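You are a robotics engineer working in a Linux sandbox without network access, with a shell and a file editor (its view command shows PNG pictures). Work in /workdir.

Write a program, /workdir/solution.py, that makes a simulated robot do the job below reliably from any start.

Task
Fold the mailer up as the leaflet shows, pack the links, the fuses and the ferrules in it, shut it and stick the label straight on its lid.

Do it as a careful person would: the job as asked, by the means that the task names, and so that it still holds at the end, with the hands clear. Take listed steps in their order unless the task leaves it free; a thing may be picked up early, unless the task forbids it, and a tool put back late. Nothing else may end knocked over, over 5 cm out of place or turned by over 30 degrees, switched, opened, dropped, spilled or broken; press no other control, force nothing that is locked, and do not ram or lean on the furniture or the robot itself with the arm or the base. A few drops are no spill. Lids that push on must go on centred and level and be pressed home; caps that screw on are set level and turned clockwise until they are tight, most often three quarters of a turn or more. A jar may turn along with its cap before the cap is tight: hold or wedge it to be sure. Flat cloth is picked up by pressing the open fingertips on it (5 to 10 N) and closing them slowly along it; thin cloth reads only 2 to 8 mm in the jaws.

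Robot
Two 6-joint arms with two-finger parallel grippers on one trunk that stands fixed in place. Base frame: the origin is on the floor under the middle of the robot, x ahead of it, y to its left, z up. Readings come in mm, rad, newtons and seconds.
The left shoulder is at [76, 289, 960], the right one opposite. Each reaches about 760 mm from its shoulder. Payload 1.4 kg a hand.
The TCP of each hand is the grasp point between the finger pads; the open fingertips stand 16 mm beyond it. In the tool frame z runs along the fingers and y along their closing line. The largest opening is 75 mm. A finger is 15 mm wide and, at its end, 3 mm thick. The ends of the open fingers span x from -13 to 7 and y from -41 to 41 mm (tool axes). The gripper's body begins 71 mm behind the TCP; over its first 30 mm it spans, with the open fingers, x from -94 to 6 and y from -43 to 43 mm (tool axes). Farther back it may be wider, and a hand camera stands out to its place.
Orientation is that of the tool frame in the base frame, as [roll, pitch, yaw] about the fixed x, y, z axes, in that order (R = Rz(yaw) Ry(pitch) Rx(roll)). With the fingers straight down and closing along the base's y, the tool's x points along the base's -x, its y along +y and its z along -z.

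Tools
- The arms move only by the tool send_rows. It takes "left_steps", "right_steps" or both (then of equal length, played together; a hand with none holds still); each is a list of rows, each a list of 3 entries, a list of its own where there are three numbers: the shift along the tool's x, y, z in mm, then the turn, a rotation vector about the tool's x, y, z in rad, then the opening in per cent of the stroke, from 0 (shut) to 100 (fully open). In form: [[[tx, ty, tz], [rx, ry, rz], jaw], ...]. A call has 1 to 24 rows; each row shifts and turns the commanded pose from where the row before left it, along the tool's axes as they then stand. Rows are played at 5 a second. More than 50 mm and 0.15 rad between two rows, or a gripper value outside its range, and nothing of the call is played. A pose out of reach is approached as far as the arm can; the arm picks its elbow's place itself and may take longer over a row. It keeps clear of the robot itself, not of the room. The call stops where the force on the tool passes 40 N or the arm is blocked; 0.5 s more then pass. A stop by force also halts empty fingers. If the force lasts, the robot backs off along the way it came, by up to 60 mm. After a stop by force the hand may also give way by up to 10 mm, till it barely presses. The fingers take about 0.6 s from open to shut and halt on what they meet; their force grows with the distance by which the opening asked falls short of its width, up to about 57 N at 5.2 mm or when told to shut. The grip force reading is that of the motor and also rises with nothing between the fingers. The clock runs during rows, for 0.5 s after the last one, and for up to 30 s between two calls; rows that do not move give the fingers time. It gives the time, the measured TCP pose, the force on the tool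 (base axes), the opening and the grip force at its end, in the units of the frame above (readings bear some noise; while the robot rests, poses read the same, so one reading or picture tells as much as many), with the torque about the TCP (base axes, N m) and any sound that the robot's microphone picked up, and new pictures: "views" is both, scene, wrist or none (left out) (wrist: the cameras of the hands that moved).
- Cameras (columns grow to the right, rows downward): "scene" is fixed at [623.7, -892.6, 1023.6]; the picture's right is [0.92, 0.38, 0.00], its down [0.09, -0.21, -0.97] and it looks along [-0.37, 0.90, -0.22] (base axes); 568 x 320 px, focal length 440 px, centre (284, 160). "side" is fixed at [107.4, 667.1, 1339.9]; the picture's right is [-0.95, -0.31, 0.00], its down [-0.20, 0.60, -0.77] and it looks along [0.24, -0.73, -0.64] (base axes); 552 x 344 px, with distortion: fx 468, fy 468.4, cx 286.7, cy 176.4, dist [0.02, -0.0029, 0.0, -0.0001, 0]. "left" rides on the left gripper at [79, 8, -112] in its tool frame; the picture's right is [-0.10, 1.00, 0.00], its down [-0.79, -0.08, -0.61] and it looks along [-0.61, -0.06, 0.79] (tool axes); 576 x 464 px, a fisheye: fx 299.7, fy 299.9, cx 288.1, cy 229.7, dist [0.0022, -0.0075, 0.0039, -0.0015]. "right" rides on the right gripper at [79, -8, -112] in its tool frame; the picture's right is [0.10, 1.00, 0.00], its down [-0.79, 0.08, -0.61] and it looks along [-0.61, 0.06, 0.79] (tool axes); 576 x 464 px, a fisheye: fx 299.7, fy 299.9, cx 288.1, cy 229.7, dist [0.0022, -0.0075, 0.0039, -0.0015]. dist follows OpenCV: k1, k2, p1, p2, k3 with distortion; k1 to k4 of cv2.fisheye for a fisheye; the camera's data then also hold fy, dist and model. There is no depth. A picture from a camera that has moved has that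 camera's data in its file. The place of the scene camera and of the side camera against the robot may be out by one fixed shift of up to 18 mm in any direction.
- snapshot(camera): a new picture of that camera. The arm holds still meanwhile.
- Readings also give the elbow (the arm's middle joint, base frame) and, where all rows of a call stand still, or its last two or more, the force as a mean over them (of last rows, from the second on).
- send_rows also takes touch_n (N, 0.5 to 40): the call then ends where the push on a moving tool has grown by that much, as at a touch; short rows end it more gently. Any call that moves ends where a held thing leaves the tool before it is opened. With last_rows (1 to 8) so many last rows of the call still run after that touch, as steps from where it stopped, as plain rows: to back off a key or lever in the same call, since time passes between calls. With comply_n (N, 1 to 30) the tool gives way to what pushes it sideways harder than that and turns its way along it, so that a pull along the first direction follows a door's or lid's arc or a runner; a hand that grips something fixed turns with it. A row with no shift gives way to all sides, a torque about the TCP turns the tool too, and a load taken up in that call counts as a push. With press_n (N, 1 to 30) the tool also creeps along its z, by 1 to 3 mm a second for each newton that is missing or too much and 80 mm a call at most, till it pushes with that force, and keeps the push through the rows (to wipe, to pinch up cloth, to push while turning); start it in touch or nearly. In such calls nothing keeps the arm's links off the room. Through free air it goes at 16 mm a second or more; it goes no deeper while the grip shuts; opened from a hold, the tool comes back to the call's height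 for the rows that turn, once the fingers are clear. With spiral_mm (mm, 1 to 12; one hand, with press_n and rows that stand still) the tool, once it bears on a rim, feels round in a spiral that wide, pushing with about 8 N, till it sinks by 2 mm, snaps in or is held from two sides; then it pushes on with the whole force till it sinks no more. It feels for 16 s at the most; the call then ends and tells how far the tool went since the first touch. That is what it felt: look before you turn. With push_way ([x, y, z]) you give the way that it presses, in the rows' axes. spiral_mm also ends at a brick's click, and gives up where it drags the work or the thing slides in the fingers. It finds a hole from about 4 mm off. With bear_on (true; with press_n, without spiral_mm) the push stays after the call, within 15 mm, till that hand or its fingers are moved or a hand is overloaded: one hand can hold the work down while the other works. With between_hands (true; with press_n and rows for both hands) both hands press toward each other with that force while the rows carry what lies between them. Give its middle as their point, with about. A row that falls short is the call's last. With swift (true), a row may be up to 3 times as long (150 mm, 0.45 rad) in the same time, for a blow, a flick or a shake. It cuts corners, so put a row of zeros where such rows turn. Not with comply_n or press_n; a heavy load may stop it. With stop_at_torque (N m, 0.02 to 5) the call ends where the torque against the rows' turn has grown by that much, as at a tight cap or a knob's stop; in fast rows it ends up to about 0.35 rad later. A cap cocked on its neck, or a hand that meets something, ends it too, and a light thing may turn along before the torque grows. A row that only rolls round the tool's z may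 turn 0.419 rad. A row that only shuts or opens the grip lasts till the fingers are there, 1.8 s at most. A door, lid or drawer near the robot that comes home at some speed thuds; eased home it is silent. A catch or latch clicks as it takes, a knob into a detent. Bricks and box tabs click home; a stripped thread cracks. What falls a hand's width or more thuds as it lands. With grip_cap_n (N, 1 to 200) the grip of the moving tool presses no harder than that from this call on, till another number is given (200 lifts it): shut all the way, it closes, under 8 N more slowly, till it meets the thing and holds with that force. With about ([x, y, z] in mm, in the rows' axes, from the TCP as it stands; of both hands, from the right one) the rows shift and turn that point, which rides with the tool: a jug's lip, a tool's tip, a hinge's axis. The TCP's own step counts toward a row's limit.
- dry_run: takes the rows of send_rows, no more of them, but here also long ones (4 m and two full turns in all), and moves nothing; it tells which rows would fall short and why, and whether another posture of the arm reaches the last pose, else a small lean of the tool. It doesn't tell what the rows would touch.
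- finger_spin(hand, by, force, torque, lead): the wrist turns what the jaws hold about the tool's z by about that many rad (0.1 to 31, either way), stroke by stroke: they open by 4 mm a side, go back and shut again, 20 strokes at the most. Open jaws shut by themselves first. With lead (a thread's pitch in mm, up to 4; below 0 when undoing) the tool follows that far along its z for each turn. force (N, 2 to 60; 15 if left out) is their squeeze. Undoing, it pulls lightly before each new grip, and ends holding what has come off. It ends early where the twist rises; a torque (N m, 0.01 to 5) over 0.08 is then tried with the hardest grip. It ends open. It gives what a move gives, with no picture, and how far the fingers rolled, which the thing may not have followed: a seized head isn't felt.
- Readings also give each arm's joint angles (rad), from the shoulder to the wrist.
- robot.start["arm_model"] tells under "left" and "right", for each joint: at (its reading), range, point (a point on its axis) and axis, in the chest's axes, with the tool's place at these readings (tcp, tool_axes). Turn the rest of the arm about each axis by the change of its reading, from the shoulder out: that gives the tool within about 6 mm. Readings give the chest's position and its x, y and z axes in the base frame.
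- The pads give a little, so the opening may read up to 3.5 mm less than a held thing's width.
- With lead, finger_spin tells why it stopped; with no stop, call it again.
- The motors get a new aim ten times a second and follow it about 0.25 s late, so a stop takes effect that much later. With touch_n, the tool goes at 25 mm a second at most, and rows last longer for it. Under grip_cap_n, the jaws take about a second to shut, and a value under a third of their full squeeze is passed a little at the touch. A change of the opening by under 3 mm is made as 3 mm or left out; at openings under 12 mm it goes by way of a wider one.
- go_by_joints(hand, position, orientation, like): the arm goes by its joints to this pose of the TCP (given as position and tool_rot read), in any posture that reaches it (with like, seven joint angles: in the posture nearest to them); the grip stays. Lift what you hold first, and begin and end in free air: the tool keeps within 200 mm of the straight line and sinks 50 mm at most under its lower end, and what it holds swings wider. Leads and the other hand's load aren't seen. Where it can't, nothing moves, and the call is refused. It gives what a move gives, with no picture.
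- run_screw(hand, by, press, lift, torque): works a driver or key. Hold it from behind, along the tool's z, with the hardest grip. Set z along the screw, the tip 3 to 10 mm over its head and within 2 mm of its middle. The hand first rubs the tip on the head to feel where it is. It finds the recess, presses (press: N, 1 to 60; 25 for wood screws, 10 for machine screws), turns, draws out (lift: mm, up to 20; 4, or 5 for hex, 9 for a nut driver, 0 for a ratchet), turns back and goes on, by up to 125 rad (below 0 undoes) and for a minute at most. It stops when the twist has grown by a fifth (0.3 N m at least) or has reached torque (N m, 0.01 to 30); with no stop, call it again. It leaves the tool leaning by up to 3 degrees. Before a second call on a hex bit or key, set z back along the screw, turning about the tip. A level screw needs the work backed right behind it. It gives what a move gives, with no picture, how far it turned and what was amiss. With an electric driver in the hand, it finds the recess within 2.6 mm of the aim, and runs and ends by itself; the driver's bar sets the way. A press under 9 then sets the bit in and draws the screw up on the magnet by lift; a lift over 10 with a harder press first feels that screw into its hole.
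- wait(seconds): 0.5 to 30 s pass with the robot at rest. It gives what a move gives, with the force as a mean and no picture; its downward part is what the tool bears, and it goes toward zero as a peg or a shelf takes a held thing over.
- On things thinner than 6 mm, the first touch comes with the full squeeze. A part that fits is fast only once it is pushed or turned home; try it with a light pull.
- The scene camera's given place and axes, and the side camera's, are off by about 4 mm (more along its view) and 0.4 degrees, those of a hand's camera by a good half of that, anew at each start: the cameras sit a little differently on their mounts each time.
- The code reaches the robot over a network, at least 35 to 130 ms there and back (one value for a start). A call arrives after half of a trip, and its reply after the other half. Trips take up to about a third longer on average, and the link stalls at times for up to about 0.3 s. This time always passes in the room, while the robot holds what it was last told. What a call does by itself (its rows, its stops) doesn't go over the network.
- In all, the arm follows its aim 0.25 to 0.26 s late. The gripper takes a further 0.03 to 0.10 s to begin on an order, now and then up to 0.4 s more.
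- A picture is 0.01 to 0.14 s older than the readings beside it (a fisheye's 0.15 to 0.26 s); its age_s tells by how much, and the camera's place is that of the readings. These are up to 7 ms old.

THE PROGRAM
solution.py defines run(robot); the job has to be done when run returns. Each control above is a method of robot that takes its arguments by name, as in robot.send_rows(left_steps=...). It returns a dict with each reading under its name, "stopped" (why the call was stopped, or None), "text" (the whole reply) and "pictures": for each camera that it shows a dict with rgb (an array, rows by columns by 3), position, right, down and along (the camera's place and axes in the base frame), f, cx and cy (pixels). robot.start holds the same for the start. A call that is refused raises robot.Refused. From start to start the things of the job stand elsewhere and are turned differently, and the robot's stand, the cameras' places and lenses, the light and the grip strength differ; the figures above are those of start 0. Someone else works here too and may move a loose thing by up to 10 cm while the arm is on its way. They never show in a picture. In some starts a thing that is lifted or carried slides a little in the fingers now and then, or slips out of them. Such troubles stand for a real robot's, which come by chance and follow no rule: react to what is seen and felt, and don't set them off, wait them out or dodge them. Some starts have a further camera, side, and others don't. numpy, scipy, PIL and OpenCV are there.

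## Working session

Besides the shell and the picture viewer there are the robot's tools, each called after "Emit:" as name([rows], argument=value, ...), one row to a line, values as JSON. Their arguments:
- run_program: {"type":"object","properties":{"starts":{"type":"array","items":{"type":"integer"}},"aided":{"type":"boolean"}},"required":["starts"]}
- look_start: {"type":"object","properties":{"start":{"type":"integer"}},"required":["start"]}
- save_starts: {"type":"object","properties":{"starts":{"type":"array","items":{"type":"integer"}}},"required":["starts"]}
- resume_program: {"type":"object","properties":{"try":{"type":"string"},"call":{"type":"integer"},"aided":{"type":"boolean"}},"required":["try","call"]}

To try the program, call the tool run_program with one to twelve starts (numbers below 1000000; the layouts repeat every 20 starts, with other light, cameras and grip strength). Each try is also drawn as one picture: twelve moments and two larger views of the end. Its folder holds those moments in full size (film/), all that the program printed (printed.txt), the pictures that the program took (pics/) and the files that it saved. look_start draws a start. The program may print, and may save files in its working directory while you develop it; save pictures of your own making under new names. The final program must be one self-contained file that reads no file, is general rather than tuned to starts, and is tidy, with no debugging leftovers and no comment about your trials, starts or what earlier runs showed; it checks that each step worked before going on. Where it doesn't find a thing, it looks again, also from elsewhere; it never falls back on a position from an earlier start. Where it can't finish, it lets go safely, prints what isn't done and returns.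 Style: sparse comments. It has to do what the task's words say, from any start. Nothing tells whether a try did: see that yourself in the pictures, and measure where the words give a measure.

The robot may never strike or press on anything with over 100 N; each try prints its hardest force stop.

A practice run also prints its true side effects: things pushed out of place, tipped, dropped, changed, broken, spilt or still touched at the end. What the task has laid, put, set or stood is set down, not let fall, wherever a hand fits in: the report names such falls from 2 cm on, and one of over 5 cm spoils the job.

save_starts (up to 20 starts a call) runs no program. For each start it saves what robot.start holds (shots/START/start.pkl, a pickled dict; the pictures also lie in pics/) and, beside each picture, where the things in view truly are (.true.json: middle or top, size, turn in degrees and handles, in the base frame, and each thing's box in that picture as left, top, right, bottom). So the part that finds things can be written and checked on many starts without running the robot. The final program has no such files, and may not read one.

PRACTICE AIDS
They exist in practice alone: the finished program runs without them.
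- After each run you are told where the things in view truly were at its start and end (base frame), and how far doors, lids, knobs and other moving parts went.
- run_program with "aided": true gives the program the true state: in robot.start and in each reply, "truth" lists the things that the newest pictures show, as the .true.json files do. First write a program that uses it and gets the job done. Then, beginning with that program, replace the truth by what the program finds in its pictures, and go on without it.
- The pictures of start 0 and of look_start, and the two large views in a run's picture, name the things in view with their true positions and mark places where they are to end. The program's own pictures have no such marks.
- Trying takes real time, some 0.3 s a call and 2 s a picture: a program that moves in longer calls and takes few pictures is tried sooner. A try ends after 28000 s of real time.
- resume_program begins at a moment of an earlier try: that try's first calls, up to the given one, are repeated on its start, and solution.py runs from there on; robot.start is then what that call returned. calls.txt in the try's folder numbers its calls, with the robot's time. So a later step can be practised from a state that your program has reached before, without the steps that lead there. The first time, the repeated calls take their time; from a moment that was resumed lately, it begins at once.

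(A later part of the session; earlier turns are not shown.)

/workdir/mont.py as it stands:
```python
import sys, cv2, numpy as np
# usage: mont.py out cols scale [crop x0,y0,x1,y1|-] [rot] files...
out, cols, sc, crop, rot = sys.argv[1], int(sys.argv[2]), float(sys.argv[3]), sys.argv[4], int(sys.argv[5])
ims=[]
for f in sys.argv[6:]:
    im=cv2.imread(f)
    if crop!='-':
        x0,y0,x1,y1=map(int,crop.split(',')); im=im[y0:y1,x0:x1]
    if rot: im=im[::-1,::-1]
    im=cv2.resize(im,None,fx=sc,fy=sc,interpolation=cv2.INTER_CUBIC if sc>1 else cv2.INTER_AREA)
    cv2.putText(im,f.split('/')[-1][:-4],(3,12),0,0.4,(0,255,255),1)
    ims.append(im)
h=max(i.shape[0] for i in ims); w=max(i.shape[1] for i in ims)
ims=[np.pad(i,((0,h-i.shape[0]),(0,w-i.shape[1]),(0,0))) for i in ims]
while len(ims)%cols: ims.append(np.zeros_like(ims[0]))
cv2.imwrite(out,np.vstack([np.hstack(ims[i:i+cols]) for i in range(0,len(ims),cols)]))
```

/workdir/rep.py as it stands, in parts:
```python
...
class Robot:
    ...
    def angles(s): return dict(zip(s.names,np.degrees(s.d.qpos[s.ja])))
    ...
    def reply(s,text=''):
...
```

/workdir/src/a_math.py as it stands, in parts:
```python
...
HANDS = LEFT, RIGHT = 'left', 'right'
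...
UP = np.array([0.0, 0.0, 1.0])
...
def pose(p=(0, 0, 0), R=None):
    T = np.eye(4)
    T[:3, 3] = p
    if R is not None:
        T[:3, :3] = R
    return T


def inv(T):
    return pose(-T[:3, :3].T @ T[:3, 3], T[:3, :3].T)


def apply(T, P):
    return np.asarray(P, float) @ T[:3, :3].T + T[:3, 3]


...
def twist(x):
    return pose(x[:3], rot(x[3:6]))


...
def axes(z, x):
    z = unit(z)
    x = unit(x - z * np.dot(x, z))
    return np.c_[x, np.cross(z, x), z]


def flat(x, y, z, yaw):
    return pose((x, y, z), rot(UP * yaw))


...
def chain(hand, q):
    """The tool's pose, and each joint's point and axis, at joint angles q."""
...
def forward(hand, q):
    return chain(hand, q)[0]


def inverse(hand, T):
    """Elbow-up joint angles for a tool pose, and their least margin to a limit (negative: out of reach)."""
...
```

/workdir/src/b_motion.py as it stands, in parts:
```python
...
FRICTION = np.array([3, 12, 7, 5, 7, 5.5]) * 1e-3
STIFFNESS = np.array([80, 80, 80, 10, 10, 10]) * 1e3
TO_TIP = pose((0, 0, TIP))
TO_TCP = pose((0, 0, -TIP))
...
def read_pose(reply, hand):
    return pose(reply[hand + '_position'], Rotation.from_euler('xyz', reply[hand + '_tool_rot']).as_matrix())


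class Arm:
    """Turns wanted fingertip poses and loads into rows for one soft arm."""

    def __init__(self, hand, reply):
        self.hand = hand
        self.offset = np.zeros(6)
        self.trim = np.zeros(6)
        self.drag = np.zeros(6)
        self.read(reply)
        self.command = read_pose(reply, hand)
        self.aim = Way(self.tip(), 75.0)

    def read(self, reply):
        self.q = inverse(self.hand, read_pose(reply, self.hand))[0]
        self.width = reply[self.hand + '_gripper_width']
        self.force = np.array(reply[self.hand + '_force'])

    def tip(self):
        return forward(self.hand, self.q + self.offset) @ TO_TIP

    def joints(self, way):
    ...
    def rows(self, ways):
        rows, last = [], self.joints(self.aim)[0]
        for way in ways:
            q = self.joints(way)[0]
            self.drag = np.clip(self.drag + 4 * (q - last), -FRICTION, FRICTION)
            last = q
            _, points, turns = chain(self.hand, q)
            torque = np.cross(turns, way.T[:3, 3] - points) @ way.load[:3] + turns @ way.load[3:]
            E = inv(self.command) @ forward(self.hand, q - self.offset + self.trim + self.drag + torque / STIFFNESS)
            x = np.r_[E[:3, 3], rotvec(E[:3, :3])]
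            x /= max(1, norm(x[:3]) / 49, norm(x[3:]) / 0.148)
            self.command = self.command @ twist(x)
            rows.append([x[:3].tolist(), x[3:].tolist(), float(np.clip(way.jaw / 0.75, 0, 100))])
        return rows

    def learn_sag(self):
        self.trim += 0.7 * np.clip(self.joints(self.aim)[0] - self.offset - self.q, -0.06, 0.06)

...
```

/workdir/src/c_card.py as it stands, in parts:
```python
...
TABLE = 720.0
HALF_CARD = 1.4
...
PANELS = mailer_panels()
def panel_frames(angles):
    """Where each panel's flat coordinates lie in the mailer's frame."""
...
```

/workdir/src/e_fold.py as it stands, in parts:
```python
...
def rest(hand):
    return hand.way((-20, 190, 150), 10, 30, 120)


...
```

```bash
cd /workdir && cat calib1.py | cut -c1-240; ls runs | tr '\n' ' '; du -sh runs; df -h /workdir | tail -1; cat shots/0/pics/000_left.json; ls shots/0/pics; python3 - <<'E'
import pickle
s=pickle.load(open('/workdir/shots/0/start.pkl','rb'))
print(s.keys()); print({k:(v if k!='rgb' else v.shape) for k,v in s['pictures']['side'].items()}); print({k:(v if k!='rgb' else v.shape) for k,v in s['pictures']['scene'].items()}); print({k:(v if k!='rgb' else v.shape) for k,v in s['pictures']['left'].items()})
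E
```

```text
import flatfit, geo, pickle
exec(open('src/a_math.py').read())
np.set_printoptions(precision=2,suppress=True,linewidth=170)
out={}
for s in (5,16,3):
    M,log=pickle.load(open(f'runs/003_start{s}/log.pkl','rb')); M[2,3]=722.8
    D=[]
    for l in log:
        if l['pic'] is None: continue
        c=l['pic']; C=geo.camT(c); T,n,e=flatfit.fit(c,inv(C)@M)
        D.append(dict(l,pic=None,C=C,Tcm=T,n=n,e=e))
    out[s]=(M,D); print(s,[(int(d['n']),round(float(d['e']),2)) for d in D][::4])
pickle.dump(out,open('calib1.pkl','wb'))
002_start0 003_start16 003_start3 003_start5 004_start5 005_start5 006_start5 007_start5 008_start5 009_start5 010_start5 011_start5 012_start5 013_start16 014_start16 015_start16 016_start16 017_start16 018_start16 019_start5 020_start5 021_start5 022_start5 023_start16 024_start16 025_start5 026_start16 027_start16 028_start5 029_start5 030_start16 031_start16 032_start16 033_start16 034_start16 035_start16 036_start16 037_start16 038_start16 039_start16 040_start16 041_start16 042_start16 043_start16 044_start16 045_start16 046_start16 047_start5 048_start5 049_start5 050_start16 051_start16 052_start16 053_start16 054_start16 055_start16 056_start16 057_start16 058_start16 059_start16 060_start16 061_start16 062_start16 063_start16 064_start16 065_start16 066_start16 067_start16 068_start16 069_start16 070_start16 071_start16 072_start16 073_start16 074_start16 075_start16 076_start16 077_start16 078_start16 079_start16 080_start16 081_start16 082_start16 083_start16 084_start16 085_start16 086_start16 087_start16 088_start16 089_start16 090_start16 091_start16 092_start16 093_start16 094_start16 095_start16 096_start16 097_start16 098_start16 099_start16 100_start16 902M	runs
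/dev/vda        252G  2.4G   79G   3% /
{"position": [241.9, 94.5, 1049.4], "right": [0.0996, 0.995, -0.0094], "down": [0.7846, -0.0728, 0.6157], "along": [0.6119, -0.0686, -0.7879], "f": 299.7, "cx": 288.1, "cy": 229.7, "fy": 299.9, "dist": [0.0022, -0.0075, 0.0039, -0.0015], "model": "fisheye", "age_s": 0.172}000_left.json
000_left.png
000_left.true.json
000_right.json
000_right.png
000_right.true.json
000_scene.json
000_scene.png
000_scene.true.json
000_side.json
000_side.png
000_side.true.json
dict_keys(['stopped', 'text', 'clock', 'left_position', 'left_tool_rot', 'left_force', 'left_moment', 'left_gripper_width', 'left_grasp_force', 'left_joint angles', 'left_elbow', 'right_position', 'right_tool_rot', 'right_force', 'right_moment', 'right_gripper_width', 'right_grasp_force', 'right_joint angles', 'right_elbow', 'chest position', 'chest axes', 'pictures', 'arm_model'])
{'position': array([ 107.4,  667.1, 1339.9]), 'right': array([-0.9493, -0.3145,  0.    ]), 'down': array([-0.2001,  0.6038, -0.7716]), 'along': array([ 0.2427, -0.7324, -0.6361]), 'f': 468.0, 'cx': 286.7, 'cy': 176.4, 'fy': 468.4, 'dist': array([ 0.02  , -0.0029,  0.    , -0.0001,  0.    ]), 'model': 'radial', 'age_s': 0.115, 'rgb': (344, 552, 3)}
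{'position': array([ 623.7, -892.6, 1023.6]), 'right': array([0.9235, 0.3835, 0.    ]), 'down': array([ 0.0853, -0.2054, -0.975 ]), 'along': array([-0.3739,  0.9004, -0.2224]), 'f': 439.6, 'cx': 284.0, 'cy': 160.0, 'age_s': 0.094, 'rgb': (320, 568, 3)}
{'position': array([ 241.9,   94.5, 1049.4]), 'right': array([ 0.0996,  0.995 , -0.0094]), 'down': array([ 0.7846, -0.0728,  0.6157]), 'along': array([ 0.6119, -0.0686, -0.7879]), 'f': 299.7, 'cx': 288.1, 'cy': 229.7, 'fy': 299.9, 'dist': array([ 0.0022, -0.0075,  0.0039, -0.0015]), 'model': 'fisheye', 'age_s': 0.172, 'rgb': (464, 576, 3)}
```

```bash
cd /workdir && python3 mont.py v/a.png 5 0.55 - 0 $(for i in $(seq 0 19); do echo shots/$i/pics/000_left.png; done)
```

```text
(no output)
```

View /workdir/v/a.png

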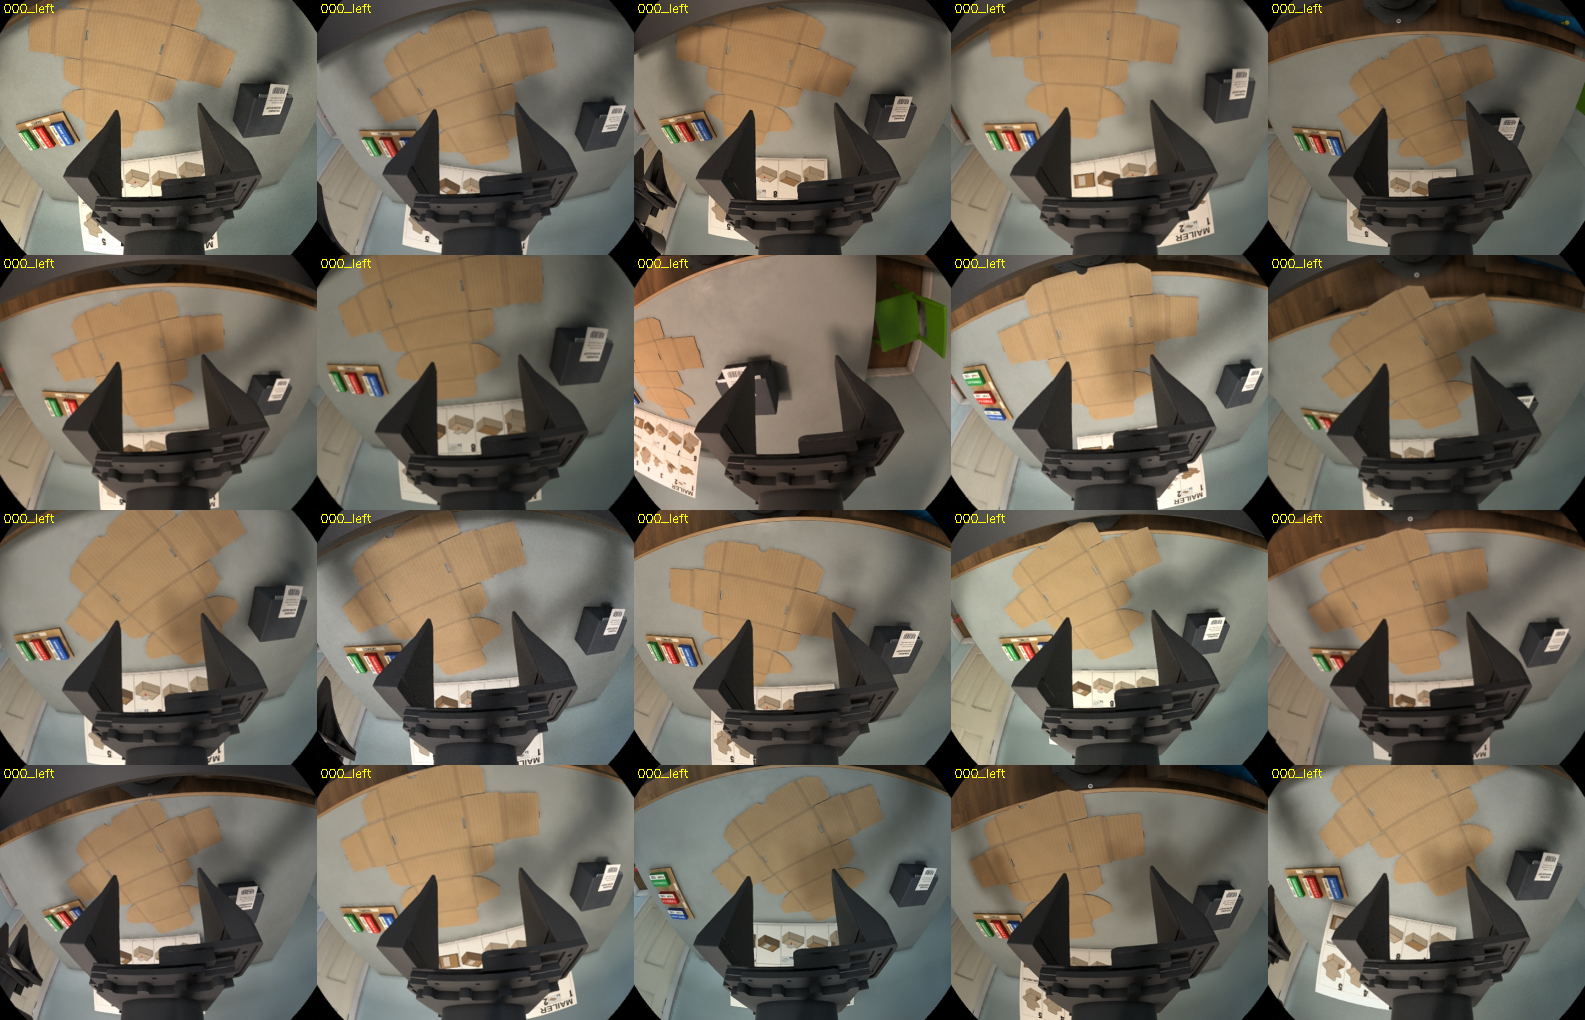

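```bash
cd /workdir && python3 calib2.py | tr -s ' ' | cut -c1-170; python3 calib3.py | tr -s ' ' | cut -c1-200 | head -7
```

```text
5 left 22 mount spread [0.36 0.26 0.2 ]
 off [1.44 2.23 1.89 1.32 1.79 2.47]
 off+grav [1.15 1.96 1.89 1.35 1.31 2.45]
 off+grav+bl [1.15 1.63 1.77 0.87 1.17 1.16]
 off+grav+bl+scale [1.03 1.43 1.63 0.88 1.03 1.26]
 off [-2.4 1.69 -3.34 6.8 -2.24 4.5 ] grav [-0. 1.31 -0.87 16.89 2.43 -3.23] bl [-2.73 -2.93 -5.25 -4.31 -3.59 -8.74] 
 sc [-14.41 8.47 22.05 16.07 -4.79 -2.54] mount [-1.47 -0.11 1.77 -0.15 -0.19 -0.1 ]
5 right 22 mount spread [0.39 0.29 0.18]
 off [1.08 1.88 1.53 1.06 0.89 1.17]
 off+grav [0.92 1.7 1.43 1.02 0.77 1.17]
 off+grav+bl [0.62 0.8 1.34 0.92 0.68 0.6 ]
 off+grav+bl+scale [0.69 0.74 1.31 0.89 0.62 0.54]
 off [-0.68 -1.48 1.1 -0.85 0.09 0.56] grav [-0. 1.53 0.3 2.29 -2.8 0.41] bl [-2.92 -1.24 -5.37 -2.34 -1.86 -4.21] 
 sc [ 2.97 -14.79 -3.52 -4.65 3.67 -1.25] mount [ 0.86 0.88 3.22 -0.21 -0.15 -0.16]
16 left 22 mount spread [0.15 0.25 0.16]
 off [1.28 1.39 0.79 1.01 0.85 1.6 ]
 off+grav [1.26 1.49 0.76 0.79 0.76 1.6 ]
 off+grav+bl [1.01 1.02 0.62 0.64 0.76 0.88]
 off+grav+bl+scale [0.89 0.7 0.68 0.62 0.88 1.06]
 off [ 1.27 0.76 -3.84 3.72 4.82 0.26] grav [ 0. 1.51 2.94 9.16 -1.83 -1.4 ] bl [-4.04 -1.42 -1.36 -1.56 -1.78 -4.24] 
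 sc [-16.15 -16.14 5.32 8.52 -3.13 -0.06] mount [-1.56 -0.44 2.73 0.07 0.03 0.1 ]
16 right 22 mount spread [0.23 0.2 0.17]
 off [0.88 1.54 1.56 0.87 1.15 1.91]
 off+grav [0.78 1.67 1.34 0.88 0.85 1.91]
 off+grav+bl [0.9 1.28 1.38 0.79 0.78 1.16]
 off+grav+bl+scale [0.73 1.06 1.46 0.83 0.95 1.01]
 off [-0.84 1.61 4.06 -5.44 -2.81 -3.86] grav [-0. -4.03 0.08 7.58 -2.98 0.44] bl [-3.16 0.88 -0.75 -1.84 -1.15 -8.66] 
 sc [ 8.79 14.53 -19.11 -6.63 0.04 1.83] mount [ 0.24 -0.5 -2.46 0.01 0.29 0.15]
3 left 21 mount spread [0.23 0.26 0.19]
 off [2.03 2.22 1.3 1.25 2.19 4.12]
 off+grav [1.79 2.18 1.31 1.24 1.55 4.1 ]
 off+grav+bl [1.61 1.67 1.31 1.1 1.03 2.15]
 off+grav+bl+scale [1.26 1.53 1.31 1.14 1.06 2.5 ]
 off [-1.57 0.84 -6.03 4.62 -2.6 -7.15] grav [ 0. 1.8 6.69 -2.44 3.3 0.38] bl [ -4.62 -2.02 -0.43 -1.66 -1.85 -15.69] 
 sc [-20.19 -16.04 2.67 -11.63 -3.1 0.04] mount [ 0.9 1.79 0.15 0.35 -0.07 -0.06]
3 right 21 mount spread [0.26 0.19 0.19]
 off [2.39 1.52 1.07 1.29 1.66 1.66]
 off+grav [1.63 1.51 1.06 1.34 1.08 1.67]
 off+grav+bl [1.21 1.01 1.13 1.06 0.88 0.99]
 off+grav+bl+scale [1.12 0.99 1.2 1.08 0.83 0.83]
 off [-3.67 1.03 -4.19 5.18 -1.9 6.64] grav [0. 0.87 6.84 7.68 1.63 0.79] bl [-4.25 -0.99 -0. -2. -3.24 -6.41] 
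 sc [-7.13 0.34 4.25 6.96 -1.44 -2.98] mount [-2.32 0.33 -2.73 -0.31 -0.36 -0.07]
5 left [0.9 3.8]~1.1 [-5.1 9.4 0.7 0.5]~2.8 [-4.7 -0.3 0.6 1.2]~4.2 [2.2 4.1]~4.3 [-0.9 6.5]~3.2 [-0.9 4.3]~2.8
5 right [-0.3 2.7]~1.6 [-0.1 0.3 -0.1 1.1]~4.6 [33.9 36.4 -4.9 -5.1]~6.5 [-4.6 6.2]~4.3 [0.2 5.9]~2.2 [-0.5 6.7]~3.0
16 left [-0.4 3.9]~2.5 [-12.9 11.5 1.4 0.3]~3.8 [31. 38.7 -4.3 -5.5]~7.5 [-5.6 4.5]~5.6 [-2.1 9.1]~2.9 [-1.2 6.1]~3.7
16 right [-0.4 3.1]~2.2 [ 7.7 -4.9 -0.7 1.7]~4.0 [20.7 14.4 -3.4 -0.9]~4.4 [-0.8 6.3]~5.0 [1.4 8.2]~2.5 [1.3 4.9]~3.0
3 left [0.1 2.2]~1.6 [-0.6 3.4 0.3 0.9]~2.8 [ -0.2 -19.5 0.2 4.8]~5.1 [-0. 2.6]~3.9 [0.8 6.4]~2.3 [1. 6.]~2.6
3 right [-0.4 2.4]~2.0 [0.6 5.1 0.1 0.8]~3.8 [15.9 14.3 -2.8 -1.2]~4.9 [-0.7 6. ]~4.9 [0.4 6.8]~2.7 [-0.7 4.7]~3.2
[ 0. 9.05 5.25 0.42 0.11 -0.01] [0. 1.68 0.49 0.37 0.17 0.01]
```

```bash
cd /workdir && ls runs/087_start16 runs/087_start16/pics | head -24 | tr '\n' ' '; echo; ls -l --time-style=full-iso runs/003_start*/film.png runs/003_start*/pics/000_left.png | cut -c24-120; for r in 050 051 076 080 082 083 084 087 091 096; do echo -n "$r: "; ls runs/${r}_start16/pics | grep png | sed 's/.png//' | tr '\n' ' ' | cut -c1-330; echo; done; cat runs/087_start16/pics/*.true.json 2>/dev/null | head -c 600
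```

```text
runs/087_start16: calls.txt film film.png log.txt pics printed.txt solution.py states.pkl  runs/087_start16/pics: 197_right.json 197_right.png 199_right.json 199_right.png 200_right.json 200_right.png 202_right.json 202_right.png 205_right.json 205_right.png 206_right.json 206_right.png 207_right.json 
t 1408161 1970-01-01 00:00:00.000000000 +0000 runs/003_start16/film.png
t  305471 1970-01-01 00:00:00.000000000 +0000 runs/003_start16/pics/000_left.png
t 1327961 1970-01-01 00:00:00.000000000 +0000 runs/003_start3/film.png
t  308407 1970-01-01 00:00:00.000000000 +0000 runs/003_start3/pics/000_left.png
t 1307683 1970-01-01 00:00:00.000000000 +0000 runs/003_start5/film.png
t  309166 1970-01-01 00:00:00.000000000 +0000 runs/003_start5/pics/000_left.png
050: 009_left 011_left 011_right 016_left 018_left 023_left 023_right 026_left 030_left 

051: 031_left 032_scene 033_side 034_left 035_right 041_left 042_left 043_left 047_left 048_left 048_scene 053_left 053_right 054_left 054_right 056_left 056_right 058_scene 059_side 060_left 061_right 069_left 070_left 071_left 075_left 076_left 077_scene 078_side 079_left 080_right 

076: 077_left 083_left 084_left 090_right 092_right 095_right 098_right 102_right 103_left 103_right 105_right 106_left 106_right 107_right 110_right 111_right 112_right 113_right 114_left 115_right 117_left 118_right 119_right 120_right 121_right 122_right 123_right 125_right 126_right 127_right 128_right 

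080: 101_right 104_right 113_left 113_right 116_right 131_right 

082: 126_right 127_right 128_right 129_left 130_right 131_right 133_right 

083: 135_right 149_left 154_left 161_left 161_right 165_left 187_left 188_scene 

084: 150_left 155_left 156_scene 157_side 158_left 159_right 166_left 166_right 170_left 188_left 

087: 197_right 199_right 200_right 202_right 205_right 206_right 207_right 208_right 210_right 211_right 213_right 216_right 217_right 218_right 219_right 221_right 222_right 224_right 227_right 228_right 229_right 

091: 234_left 235_left 237_right 238_left 238_right 241_left 241_right 242_right 244_right 246_right 248_left 252_right 253_right 255_left 257_left 260_right 

096: 257_left 262_left 266_left 269_right 270_right 271_right 272_right 273_right 274_right 275_right 276_right 277_right 278_right 279_right 280_right 282_right 283_right 284_right 286_right 287_right 
```

```bash
cd /workdir && cat > /tmp/f1.py <<'E'
import cv2,numpy as np
F=['051_start16/pics/056_left','051_start16/pics/058_scene','083_start16/pics/165_left','087_start16/pics/206_right','091_start16/pics/248_left','051_start16/pics/059_side']
ims=[];ch=[]
for f in F:
    im=cv2.imread('runs/'+f+'.png'); im=np.pad(im,((0,464-im.shape[0]),(0,576-im.shape[1]),(0,0))); g=cv2.GaussianBlur(im.astype(np.float32),(0,0),.7)
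    c=(g[...,2]-g[...,0])/(g.sum(2)+12)
    ims.append(im); ch.append(cv2.applyColorMap(np.uint8(np.clip((c+.1)/.5,0,1)*255),cv2.COLORMAP_JET))
cv2.imwrite('v/a.png',cv2.resize(np.vstack([np.hstack(ims[:3]),np.hstack(ch[:3]),np.hstack(ims[3:]),np.hstack(ch[3:])]),None,fx=.75,fy=.75,interpolation=cv2.INTER_AREA))
E
python3 /tmp/f1.py
```

```text
(no output)
```

View /workdir/v/a.png

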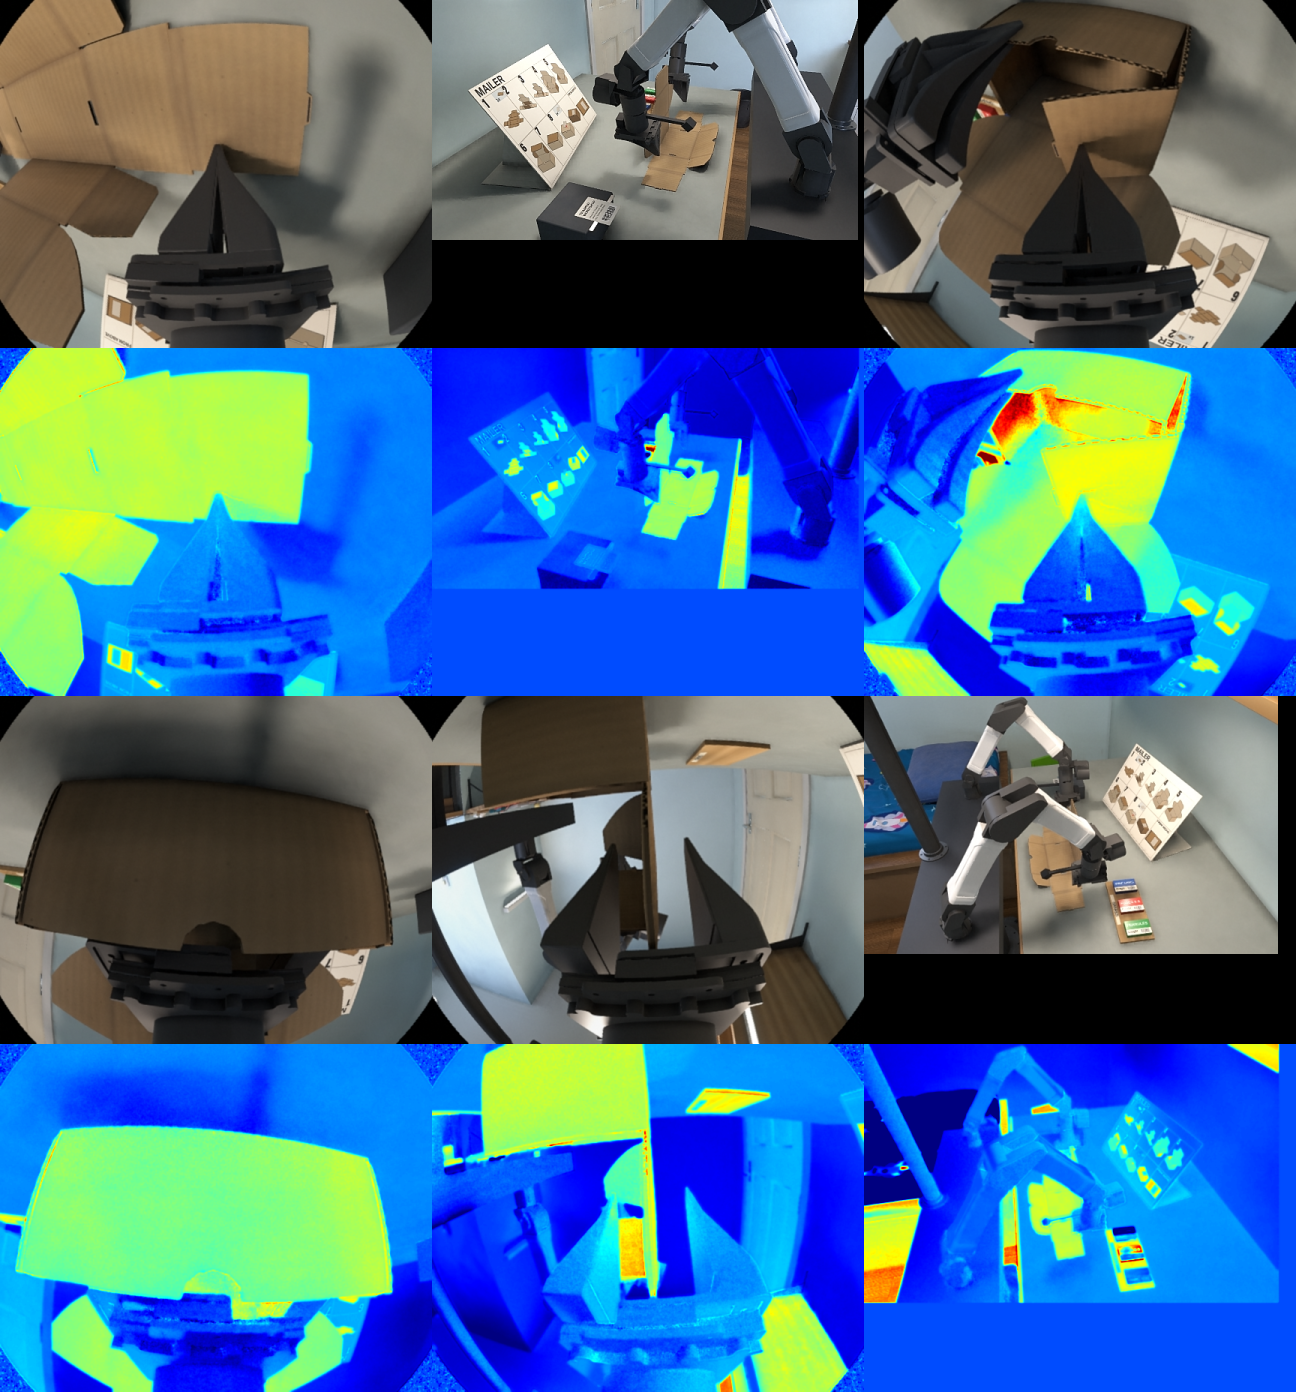

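```bash
cd /workdir && cat > src/d_sight.py <<'E'


# ------------------------------------------------------------------ seeing

def corners(*spans):
    return np.stack(np.meshgrid(*[np.linspace(a, b, 3) for a, b in spans]), -1).reshape(-1, 3)


def gripper_parts(width):
    """Convex parts of a gripper in its tool frame."""
    profile = ((16, 3, -5), (0, 6, -14), (-14, 9, -24), (-34, 17, -42), (-52, 25, -66), (-62, 25, -94))
    parts = [np.vstack([corners((x, 6), (s * width / 2, s * (width / 2 + y)), (z, z)) for z, y, x in profile[k:k + 4]])
             for s in (1, -1) for k in (0, 2)]
    return parts + [corners((-94, 8), (-46, 46), (-95, -58)), corners((-94, -60), (-62, 62), (-95, -70)),
                    corners((-76, -12), (-32, 32), (-210, -95)), corners((-20, 96), (-20, 20), (-130, -106))]


def camera_pose(picture):
    return pose(picture['position'], axes(picture['along'], picture['right']))


class View:
    """A hand camera's picture, with the joint angles it was taken at."""

    def __init__(self, arm, picture, arms):
        self.arm, self.lens = arm, picture
        self.q = inverse(arm.hand, camera_pose(picture) @ inv(arm.mount))[0] - arm.slack()
        self.jitter = np.zeros(6)
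        self.rgb = cv2.GaussianBlur(picture['rgb'].astype(np.float32), (0, 0), 0.7)
        self.free = self.room_before_grippers(arms)
        self.light = self.rgb.mean(2)
        self.tint = self.rgb[..., 0] - self.rgb[..., 2]
        self.brown = self.tint / (3 * self.light + 12)

    def joints(self):
        return self.q + self.arm.bias(self.q) + self.jitter

    def camera(self):
        return forward(self.arm.hand, self.joints()) @ self.arm.mount @ twist(self.arm.error[12:])

    def pixels(self, P):
        """Projects points that are given in the camera's frame."""
        lens = self.lens
        r = np.hypot(P[..., 0], P[..., 1]) + 1e-9
        a = np.minimum(np.arctan2(r, P[..., 2]), 1.5)
        scale = a * np.polyval(np.r_[lens['dist'][::-1], 1], a * a) / r
        return P[..., :2] * scale[..., None] * (lens['f'], lens['fy']) + (lens['cx'], lens['cy'])

    def room_before_grippers(self, arms):
        """For each pixel, how far the view is free of both grippers and of the lens's rim."""
        rows, columns = np.indices(self.rgb.shape[:2])
        radius = np.hypot(columns - self.lens['cx'], rows - self.lens['cy'])
        free = np.where(radius < 1.02 * self.lens['f'], 1e4, 0).astype(np.float32)
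        for arm in arms:
            into = inv(self.camera()) @ arm.tip() @ TO_TCP
            for part in gripper_parts(arm.width)[:-1 if arm is self.arm else None]:
                P = apply(into, part)
                P = P[P[:, 2] > 0]
                if len(P):
                    hull = cv2.convexHull(self.pixels(P).astype(np.int32))
                    free = np.minimum(free, cv2.fillConvexPoly(free.copy(), hull, float(norm(P, axis=1).min())))
        return cv2.erode(free, np.ones((9, 9), np.uint8), borderValue=0)

    @staticmethod
    def at(image, p):
        return map_coordinates(image, (p[..., 1], p[..., 0]), order=1)

    def cardness(self, p):
        return np.clip((self.at(self.brown, p) - 0.065) / 0.05, 0, 1)


CREASES = list(PANELS)[1:]


def carried_by(name):
    return [] if name == 'bottom' else [name] + carried_by(PANELS[name].parent)


CARRIES = np.array([[crease in carried_by(name) for crease in CREASES] for name in PANELS])


def side_lines(outline):
    """Each side's start, its step to the next corner and its outward normal."""
    P = np.array(outline, float)
    D = np.roll(P, -1, 0) - P
    N = D[:, ::-1] * (1, -1) / norm(D, axis=1)[:, None]
    return P, D, N * np.sign(np.sum((P - P.mean(0)) * N, 1))[:, None]


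def outline_samples(step=6):
    """Points round every panel: panel, the crease that they lie on (or -1), place and outward normal."""
    samples = []
    for index, (name, panel) in enumerate(PANELS.items()):
        for start, side, normal in zip(*side_lines(panel.outline)):
            count = int(norm(side) / step)
            for p in start + np.outer((np.arange(count) + 0.5) / max(count, 1), side):
                on = [k for k, crease in enumerate(CREASES) if name in (crease, PANELS[crease].parent)
                      and abs((p - PANELS[crease].hinge) @ PANELS[crease].axis[::-1]) < 0.1]
                notch_or_tab = not on and (abs(p[1]) < 15 and p[0] < 0 or abs(p[0]) < 14 and abs(p[1]) > 220)
                if not notch_or_tab:
                    samples.append((index, on[0] if on else -1, np.r_[p, 0], np.r_[normal, 0]))
    return [np.array(column) for column in zip(*samples)]


def face_samples(step=16):
    grid = np.stack(np.meshgrid(np.arange(-116, 290, step), np.arange(-224, 230, step), [0.0]), -1).reshape(-1, 3)
    inside = [(index, p) for index, (N, reach) in enumerate(FENCES) for p in grid[(grid[:, :2] @ N.T < reach - 3).all(1)]]
    return [np.array(column) for column in zip(*inside)]


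FENCES = [(N, np.sum(P * N, 1)) for P, _, N in (side_lines(panel.outline) for panel in PANELS.values())]
EDGE_PANEL, EDGE_CREASE, EDGE_AT, EDGE_OUT = outline_samples()
FACE_PANEL, FACE_AT = face_samples()


def each(frames, P, point=1):
    return np.einsum('nij,nj->ni', frames[:, :3, :3], P) + point * frames[:, :3, 3]


def first_card(frames, eye, rays):
    """How far each ray goes before it meets a panel."""
    nearest = np.full(len(rays), np.inf)
    for frame, (N, reach) in zip(frames, FENCES):
        start, way = apply(inv(frame), eye), rays @ frame[:3, :3]
        far = -start[2] / (way[:, 2] + 1e-12)
        hit = (far > 0) & ((start[:2] + far[:, None] * way[:, :2]) @ N.T < reach).all(1)
        nearest[hit] = np.minimum(nearest, far)[hit]
    return nearest


def turn_about(points, ways):
    return np.hstack([np.cross(points, ways), ways])


class Edges:
    """The card's edges as one view should show them, and how each moves with every unknown."""

    def __init__(self, view, frames, angles, only=None):
        self.view = view
        camera = view.camera()
        eye, into = camera[:3, 3], inv(camera)
        keep = np.r_[abs(angles) > 30, True][EDGE_CREASE] & (True if only is None else CARRIES[EDGE_PANEL, only])
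        panel = EDGE_PANEL[keep]
        P, out, face = each(frames[panel], EDGE_AT[keep]), each(frames[panel], EDGE_OUT[keep], 0), frames[panel, :3, 2]
        along = np.cross(out, face)
        aside = np.cross(P - eye, along)
        slant = norm(aside, axis=1) / norm(P - eye, axis=1)
        aside *= (np.sign(np.sum(aside * out, 1)) / norm(aside, axis=1))[:, None]
        P = P + face * HALF_CARD * np.sign(np.sum(face * aside, 1))[:, None]
        rays = P + 2.5 * aside - eye
        far = norm(rays, axis=1)
        behind = first_card(frames, eye, rays / far[:, None])
        Q = apply(into, P)
        at = view.pixels(Q)
        seen = (behind > far - 4) & (slant > 0.3) & (view.at(view.free, at) > far)
        self.panel, self.far, self.inner, self.at = panel[seen], far[seen], np.isfinite(behind[seen]), at[seen]
        P, Q, along, aside = P[seen], Q[seen], along[seen], aside[seen]
        slopes = np.stack([view.pixels(Q + 0.1 * way) - self.at for way in camera[:3, :3]], 2) * 10
        normal = np.einsum('nij,nj->ni', slopes, along)[:, ::-1] * (1, -1)
        pull = np.einsum('ni,nij->nj', normal, slopes)
        scale = (np.sign(np.sum(pull * aside, 1)) / norm(normal, axis=1))[:, None]
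        self.normal, pull = normal * scale, pull * scale
        self.per_mm = norm(pull, axis=1)
        self.wrench = np.hstack([pull, np.cross(P, pull)])

    def match(self, spread):
        """Looks across each edge, spread pixels wide: gives where it lies and how well it shows."""
        view = self.view
        reach = int(min(2.2 * spread.max(initial=1), 36)) + 4
        steps = np.arange(-reach, reach + 1.0)
        line = self.at[:, None] + steps[:, None] * self.normal[:, None]
        light, tint, card = view.at(view.light, line), view.at(view.tint, line), view.cardness(line)
        free = view.at(view.free, line) > self.far[:, None]
        change = np.hypot(light[:, 2:] - light[:, :-2], tint[:, 2:] - tint[:, :-2]) / (light[:, 1:-1] + 10)
        before, here, after = change[:, 1:-3], change[:, 2:-2], change[:, 3:-1]
        inside = np.maximum(card[:, :-6], card[:, 2:-4])
        outside = np.where(self.inner[:, None], card[:, 6:], 1 - card[:, 6:])
        shown = np.clip((here - 0.04) / 0.1, 0, 1) * inside * outside * free[:, 3:-3] * (here >= np.maximum(before, after))
        shown *= np.exp(-0.5 * (steps[3:-3] / spread[:, None]) ** 2)
        best = (np.arange(len(line)), (shown * (1 + np.minimum(here, 0.5))).argmax(1))
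        fine = 0.5 * (before - after)[best] / np.minimum((before - 2 * here + after)[best], -1e-6)
        self.bare = 1 - card[:, :reach + 1].max(1)
        return steps[3:-3][best[1]] + np.clip(fine, -0.5, 0.5), shown[best]


class Sight:
    """Fits the mailer's place, its creases' angles and both arms' errors to pictures."""

    ARM_DOUBT = np.r_[[0.045] * 6, [0.014] * 6, [1.6] * 3, [0.003] * 3]
    ARM_DRIFT = np.r_[[0.0012] * 6, [0.0] * 12]
    JITTER = np.array([1.5, 1.5, 2, 2, 2, 4]) * 1e-3

    def __init__(self, arms):
        self.arms = list(arms)
        self.place = np.zeros(3)
        self.angles = np.zeros(len(CREASES))
        self.arm_doubt = np.diag(np.tile(self.ARM_DOUBT, 2) ** 2)

    def box(self):
        return flat(*self.place[:2], TABLE + HALF_CARD, self.place[2])

    def frames(self):
        frames = panel_frames(dict(zip(CREASES, self.angles)))
        return self.box() @ np.array([frames[name] for name in PANELS])

    def slopes(self, edges, frames):
        """Pixels across each edge for a change of the place, the creases, the view's arm and its joints."""
        view = edges.view
        hinges = np.array([np.r_[PANELS[name].hinge, 0] for name in CREASES])
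        ways = np.array([np.r_[PANELS[name].axis, 0] for name in CREASES])
        creases = turn_about(each(frames[1:], hinges), each(frames[1:], ways, 0)) * math.radians(1)
        place = np.vstack([np.eye(2, 6), turn_about(self.box()[:3, 3], UP)])
        camera = view.camera()
        mount = np.vstack([np.hstack([camera[:3, :3].T, np.zeros((3, 3))]), turn_about(camera[:3, 3], camera[:3, :3].T)])
        joints = -edges.wrench @ turn_about(*chain(view.arm.hand, view.joints())[1:]).T
        arm = np.hstack([joints, joints * (view.q - JOINT_MIDDLE), -edges.wrench @ mount.T])
        arms = [arm * (other is view.arm) for other in self.arms]
        return np.hstack([edges.wrench @ place.T, edges.wrench @ creases.T * CARRIES[edges.panel], *arms]), joints

    def state(self, views):
        return np.hstack([self.place, self.angles] + [arm.error for arm in self.arms] + [view.jitter for view in views])

    def restore(self, views, state):
        self.place, self.angles, *rest = np.split(state.copy(), np.cumsum([3, len(CREASES), 18, 18] + [6] * len(views)))
        for arm, error in zip(self.arms, rest):
            arm.error = error
        for view, jitter in zip(views, rest[2:]):
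            view.jitter = jitter

    def refine(self, views, mean, doubt, rounds=7):
        """Gauss-Newton from the present state toward the edges, which are sought in ever narrower bands."""
        known, wide = np.linalg.inv(doubt), doubt
        for turn in range(rounds):
            frames, state = self.frames(), self.state(views)
            slopes, misses, trust, bands = [], [], [], []
            for k, view in enumerate(views):
                edges = Edges(view, frames, self.angles)
                J, joints = self.slopes(edges, frames)
                J = np.hstack([J] + [joints * (k == n) for n in range(len(views))])
                noise = np.hypot(0.5, np.where(edges.inner, 1.3, 0.5) * edges.per_mm)
                band = np.hypot(1.5 * noise, np.sqrt(np.sum(J @ wide * J, 1)) * 1.5 * 0.6 ** turn)
                miss, shown = edges.match(band)
                slopes.append(J / noise[:, None])
                misses.append(miss / noise)
                trust.append(np.minimum(2 * shown, 1) / 6)
                bands.append(np.maximum(band / noise / 3, 1.2))
            J, miss, trust, band = map(np.concatenate, (slopes, misses, trust, bands))
            step = np.zeros(len(state))
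            for _ in range(4):
                weight = trust / band ** 2 / (1 + ((miss - J @ step) / band) ** 2)
                total = known + J.T @ (J * weight[:, None])
                step = np.linalg.solve(total, J.T @ (weight * miss) + known @ (mean - state))
            self.restore(views, state + step)
        return np.linalg.inv(total)

    def support(self, views, only=None, turn=0.0):
        """How well the edges show, or only those that one crease carries, give or take a turn of it."""
        frames, total, count = self.frames(), 0.0, 0
        for view in views:
            edges = Edges(view, frames, self.angles, only)
            play = abs(self.slopes(edges, frames)[0][:, 3 + only]) * turn if turn else 0
            shown = edges.match(np.hypot(np.hypot(1, 1.2 * edges.per_mm), play))[1]
            total += np.sum(shown - np.where(edges.inner, 0.25, 0.4) - edges.bare)
            count += len(shown)
        return total, count

    def swing(self, views, crease, low, high):
        """Tries a crease's whole range."""
        tried = np.arange(low, high + 1, 3.0)
        scores = []
        for self.angles[crease] in tried:
            scores.append(self.support(views, crease, 1.5)[0])
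        self.angles[crease] = tried[np.argmax(scores)]

    def shift(self, views, far, turn):
        """Tries places all round for the one where most of the card's faces fall on brown."""
        P = apply(inv(self.box()), each(self.frames()[FACE_PANEL], FACE_AT))
        for step in (14, 5):
            grid = np.arange(-far, far + 1, step)
            shifts = np.stack(np.meshgrid(grid, grid, [0]), -1).reshape(-1, 1, 3)
            tried = []
            for yaw in self.place[2] + np.radians(np.arange(-turn, turn + 0.1, step / 2)):
                moved = apply(flat(*self.place[:2], TABLE + HALF_CARD, yaw), P) + shifts
                score = sum(self.brownness(view, moved).sum(1) for view in views)
                tried.append((score.max(), *(self.place[:2] + shifts[score.argmax(), 0, :2]), yaw))
            self.place, far, turn = np.array(max(tried)[1:]), 15, 7.5

    @staticmethod
    def brownness(view, P):
        """1 where a point falls on brown, -1 where it falls on something else, 0 where it is hidden."""
        Q = apply(inv(view.camera()), P)
        at = view.pixels(Q)
        return (2 * view.cardness(at) - 1) * (view.at(view.free, at) > norm(Q, axis=-1))
E
python3 - <<'E'
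import re
p='/workdir/src/b_motion.py'; s=open(p).read()
s=s.replace("STIFFNESS = np","BACKLASH = np.array([3.5, 1.5, 2, 2, 2, 7]) * 1e-3\nJOINT_MIDDLE = np.array([0.5, 0.4, 1.7, 1.0, 1.4, 0.0])\nSTIFFNESS = np",1)
s=s.replace("        self.offset = np.zeros(6)\n","        self.error = np.zeros(18)\n")
s=s.replace("        self.command = read_pose(reply, hand)\n","        self.command = read_pose(reply, hand)\n        self.mount = inv(self.command) @ camera_pose(reply['pictures'][hand])\n")
s=s.replace("""    def tip(self):
        return forward(self.hand, self.q + self.offset) @ TO_TIP
""","""    def bias(self, q):
        \"\"\"True less read joint angles; error holds their offsets and slopes, then the camera's misplacement.\"\"\"
        return self.error[:6] + self.error[6:12] * (q - JOINT_MIDDLE)

    def slack(self):
        return BACKLASH * self.drag / FRICTION

    def tip(self):
        return forward(self.hand, self.q + self.bias(self.q) - self.slack()) @ TO_TIP
""")
s=s.replace("            E = inv(self.command) @ forward(self.hand, q - self.offset + self.trim + self.drag + torque / STIFFNESS)","            q = q - self.bias(q) + self.slack() + self.trim + self.drag + torque / STIFFNESS\n            E = inv(self.command) @ forward(self.hand, q)")
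s=s.replace("self.joints(self.aim)[0] - self.offset - self.q,","self.joints(self.aim)[0] - self.bias(self.q) + self.slack() - self.q,")
s=s.replace("class Arm:","def camera_pose(picture):\n    return pose(picture['position'], axes(picture['along'], picture['right']))\n\n\nclass Arm:")
open(p,'w').write(s)
p='/workdir/src/d_sight.py'; s=open(p).read()
s=s.replace("def camera_pose(picture):\n    return pose(picture['position'], axes(picture['along'], picture['right']))\n\n\n","")
open(p,'w').write(s)
E
cat > see.py <<'E'
# dev: loads the code base and draws overlays
import glob,sys,pickle,json,time
from scipy.linalg import block_diag
exec(''.join(open(f).read() for f in sorted(glob.glob('/workdir/src/[a-g]_*.py'))))
np.set_printoptions(precision=1,suppress=True,linewidth=170)
def truth(s): return {t['name']:t for f in glob.glob(f'/workdir/shots/{s}/pics/*.true.json') for t in json.load(open(f))['things']}
def overlay(S,v,k=1.5,gain=1):
    im=cv2.resize(np.uint8(np.clip(v.lens['rgb'][...,::-1]*float(gain),0,255)),None,fx=k,fy=k,interpolation=cv2.INTER_CUBIC); e=Edges(v,S.frames(),S.angles); m,sh=e.match(np.hypot(1,1.2*e.per_mm))
    for c in cv2.findContours(np.uint8(cv2.resize(v.free,None,fx=k,fy=k)<5000),cv2.RETR_LIST,1)[0]: cv2.polylines(im,[c],True,(255,120,0))
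    for p,s,i in zip(e.at,sh,e.inner): cv2.circle(im,tuple(np.int32(((p+.5)*k-.5)*8)),10,((0,255,255) if i else (0,255,0)) if s>.3 else (0,0,255),-1,cv2.LINE_AA,3)
    return im
def sheet(ims,cols=3,out='/workdir/v/a.png'):
    ims=list(ims)
    while len(ims)%cols: ims.append(ims[0]*0)
    cv2.imwrite(out,np.vstack([np.hstack(ims[i:i+cols]) for i in range(0,len(ims),cols)]))
E
cat > /tmp/s1.py <<'E'
from see import *
ims=[]
for s in range(20):
    st=pickle.load(open(f'shots/{s}/start.pkl','rb')); arms=[Arm(h,st) for h in HANDS]; S=Sight(arms); t0=time.time()
    V=[View(a,st['pictures'][a.hand],arms) for a in arms]; S.place=np.array([340,0,0.]); S.shift(V,140,42); t1=time.time(); p0=S.place.copy()
    D=block_diag(np.diag(np.r_[20,20,.1,[.5]*17][:3+len(CREASES)]**2),S.arm_doubt,*[np.diag(S.JITTER**2)]*2); mean=S.state(V)
    S.refine(V,mean,D); S.refine(V,mean,D/1)
    m=truth(s)['mailer']; T=np.r_[m['centre'][:2],m['yaw']+90]; k=np.array([1,1,57.3])
    print(s,p0*k-T,S.place*k-T,[(round(a/max(n,1),2),n) for a,n in (S.support([v]) for v in V)],round(t1-t0,1),round(time.time()-t1,1))
    if s in (0,7,8): ims+=[overlay(S,v,1) for v in V]
sheet(ims)
E
./r /tmp/s1.py
```

```text
0 [ 5.  2. -0.] [9.7 7.2 1.7] [(np.float64(0.44), 241), (np.float64(0.27), 207)] 0.7 0.2
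1 [ 5. 18.  1.] [9.3 2.4 1. ] [(np.float64(0.48), 260), (np.float64(0.41), 276)] 0.6 0.2
2 [ 0. -6.  1.] [ 1.4 -0.6 -0.4] [(np.float64(0.29), 273), (np.float64(0.44), 193)] 0.6 0.2
3 [-18.  -14.   -4.5] [-15.7  -5.8   0. ] [(np.float64(0.33), 247), (np.float64(0.21), 205)] 0.6 0.2
4 [ -2.  -21.   -6.5] [-4.6 -7.4 -2.7] [(np.float64(0.47), 247), (np.float64(0.4), 147)] 0.5 0.1
5 [ 12. -14.  -3.] [-3.6  3.1 -0.2] [(np.float64(0.44), 237), (np.float64(-0.25), 214)] 0.6 0.2
6 [-8.   9.   0.5] [ 6.4  3.3 -0.4] [(np.float64(0.42), 229), (np.float64(0.39), 179)] 0.6 0.2
7 [ 15. -20.  -2.] [ 1.1 -3.8 -0. ] [(np.float64(0.2), 199), (np.float64(0.48), 210)] 0.5 0.1
8 [-27.   31.   -3.5] [-8.7  8.3  1.4] [(np.float64(0.38), 260), (np.float64(0.43), 99)] 0.6 0.1
9 [-12.  12.   0.] [1.8 4.  0.6] [(np.float64(0.29), 224), (np.float64(0.36), 217)] 0.5 0.2
10 [ 3.  -1.   0.5] [-5.4 -5.1 -0.1] [(np.float64(0.44), 225), (np.float64(0.45), 172)] 0.6 0.1
11 [  3.  -22.   -0.5] [-0.3 -2.9  0.8] [(np.float64(0.42), 270), (np.float64(0.44), 240)] 0.6 0.2
12 [ -5.  -33.   -1.5] [-6.5 -3.8 -0. ] [(np.float64(0.49), 255), (np.float64(0.31), 202)] 0.5 0.1
13 [-9.   2.   1.5] [ 7.3  2.9 -0.7] [(np.float64(0.35), 280), (np.float64(0.36), 227)] 0.5 0.2
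14 [-18.  18.   1.] [11.4 -2.8  0. ] [(np.float64(0.38), 274), (np.float64(0.34), 256)] 0.6 0.2
15 [9. 5. 1.] [ 0.5 -3.5  1.3] [(np.float64(0.45), 246), (np.float64(0.46), 253)] 0.6 0.1
16 [ -7.  -14.   -0.5] [-2.4  9.   0.6] [(np.float64(0.4), 269), (np.float64(0.41), 148)] 0.6 0.1
17 [ -8.  -11.   -1.5] [ 9.   2.8 -1. ] [(np.float64(0.49), 263), (np.float64(0.45), 132)] 0.5 0.1
18 [-14. -15.   0.] [-3.4  2.1  0.7] [(np.float64(0.34), 261), (np.float64(0.38), 265)] 0.6 0.2
19 [ 5.  8. -1.] [ 4.2  4.4 -3.4] [(np.float64(0.45), 220), (np.float64(0.47), 207)] 0.6 0.2
```

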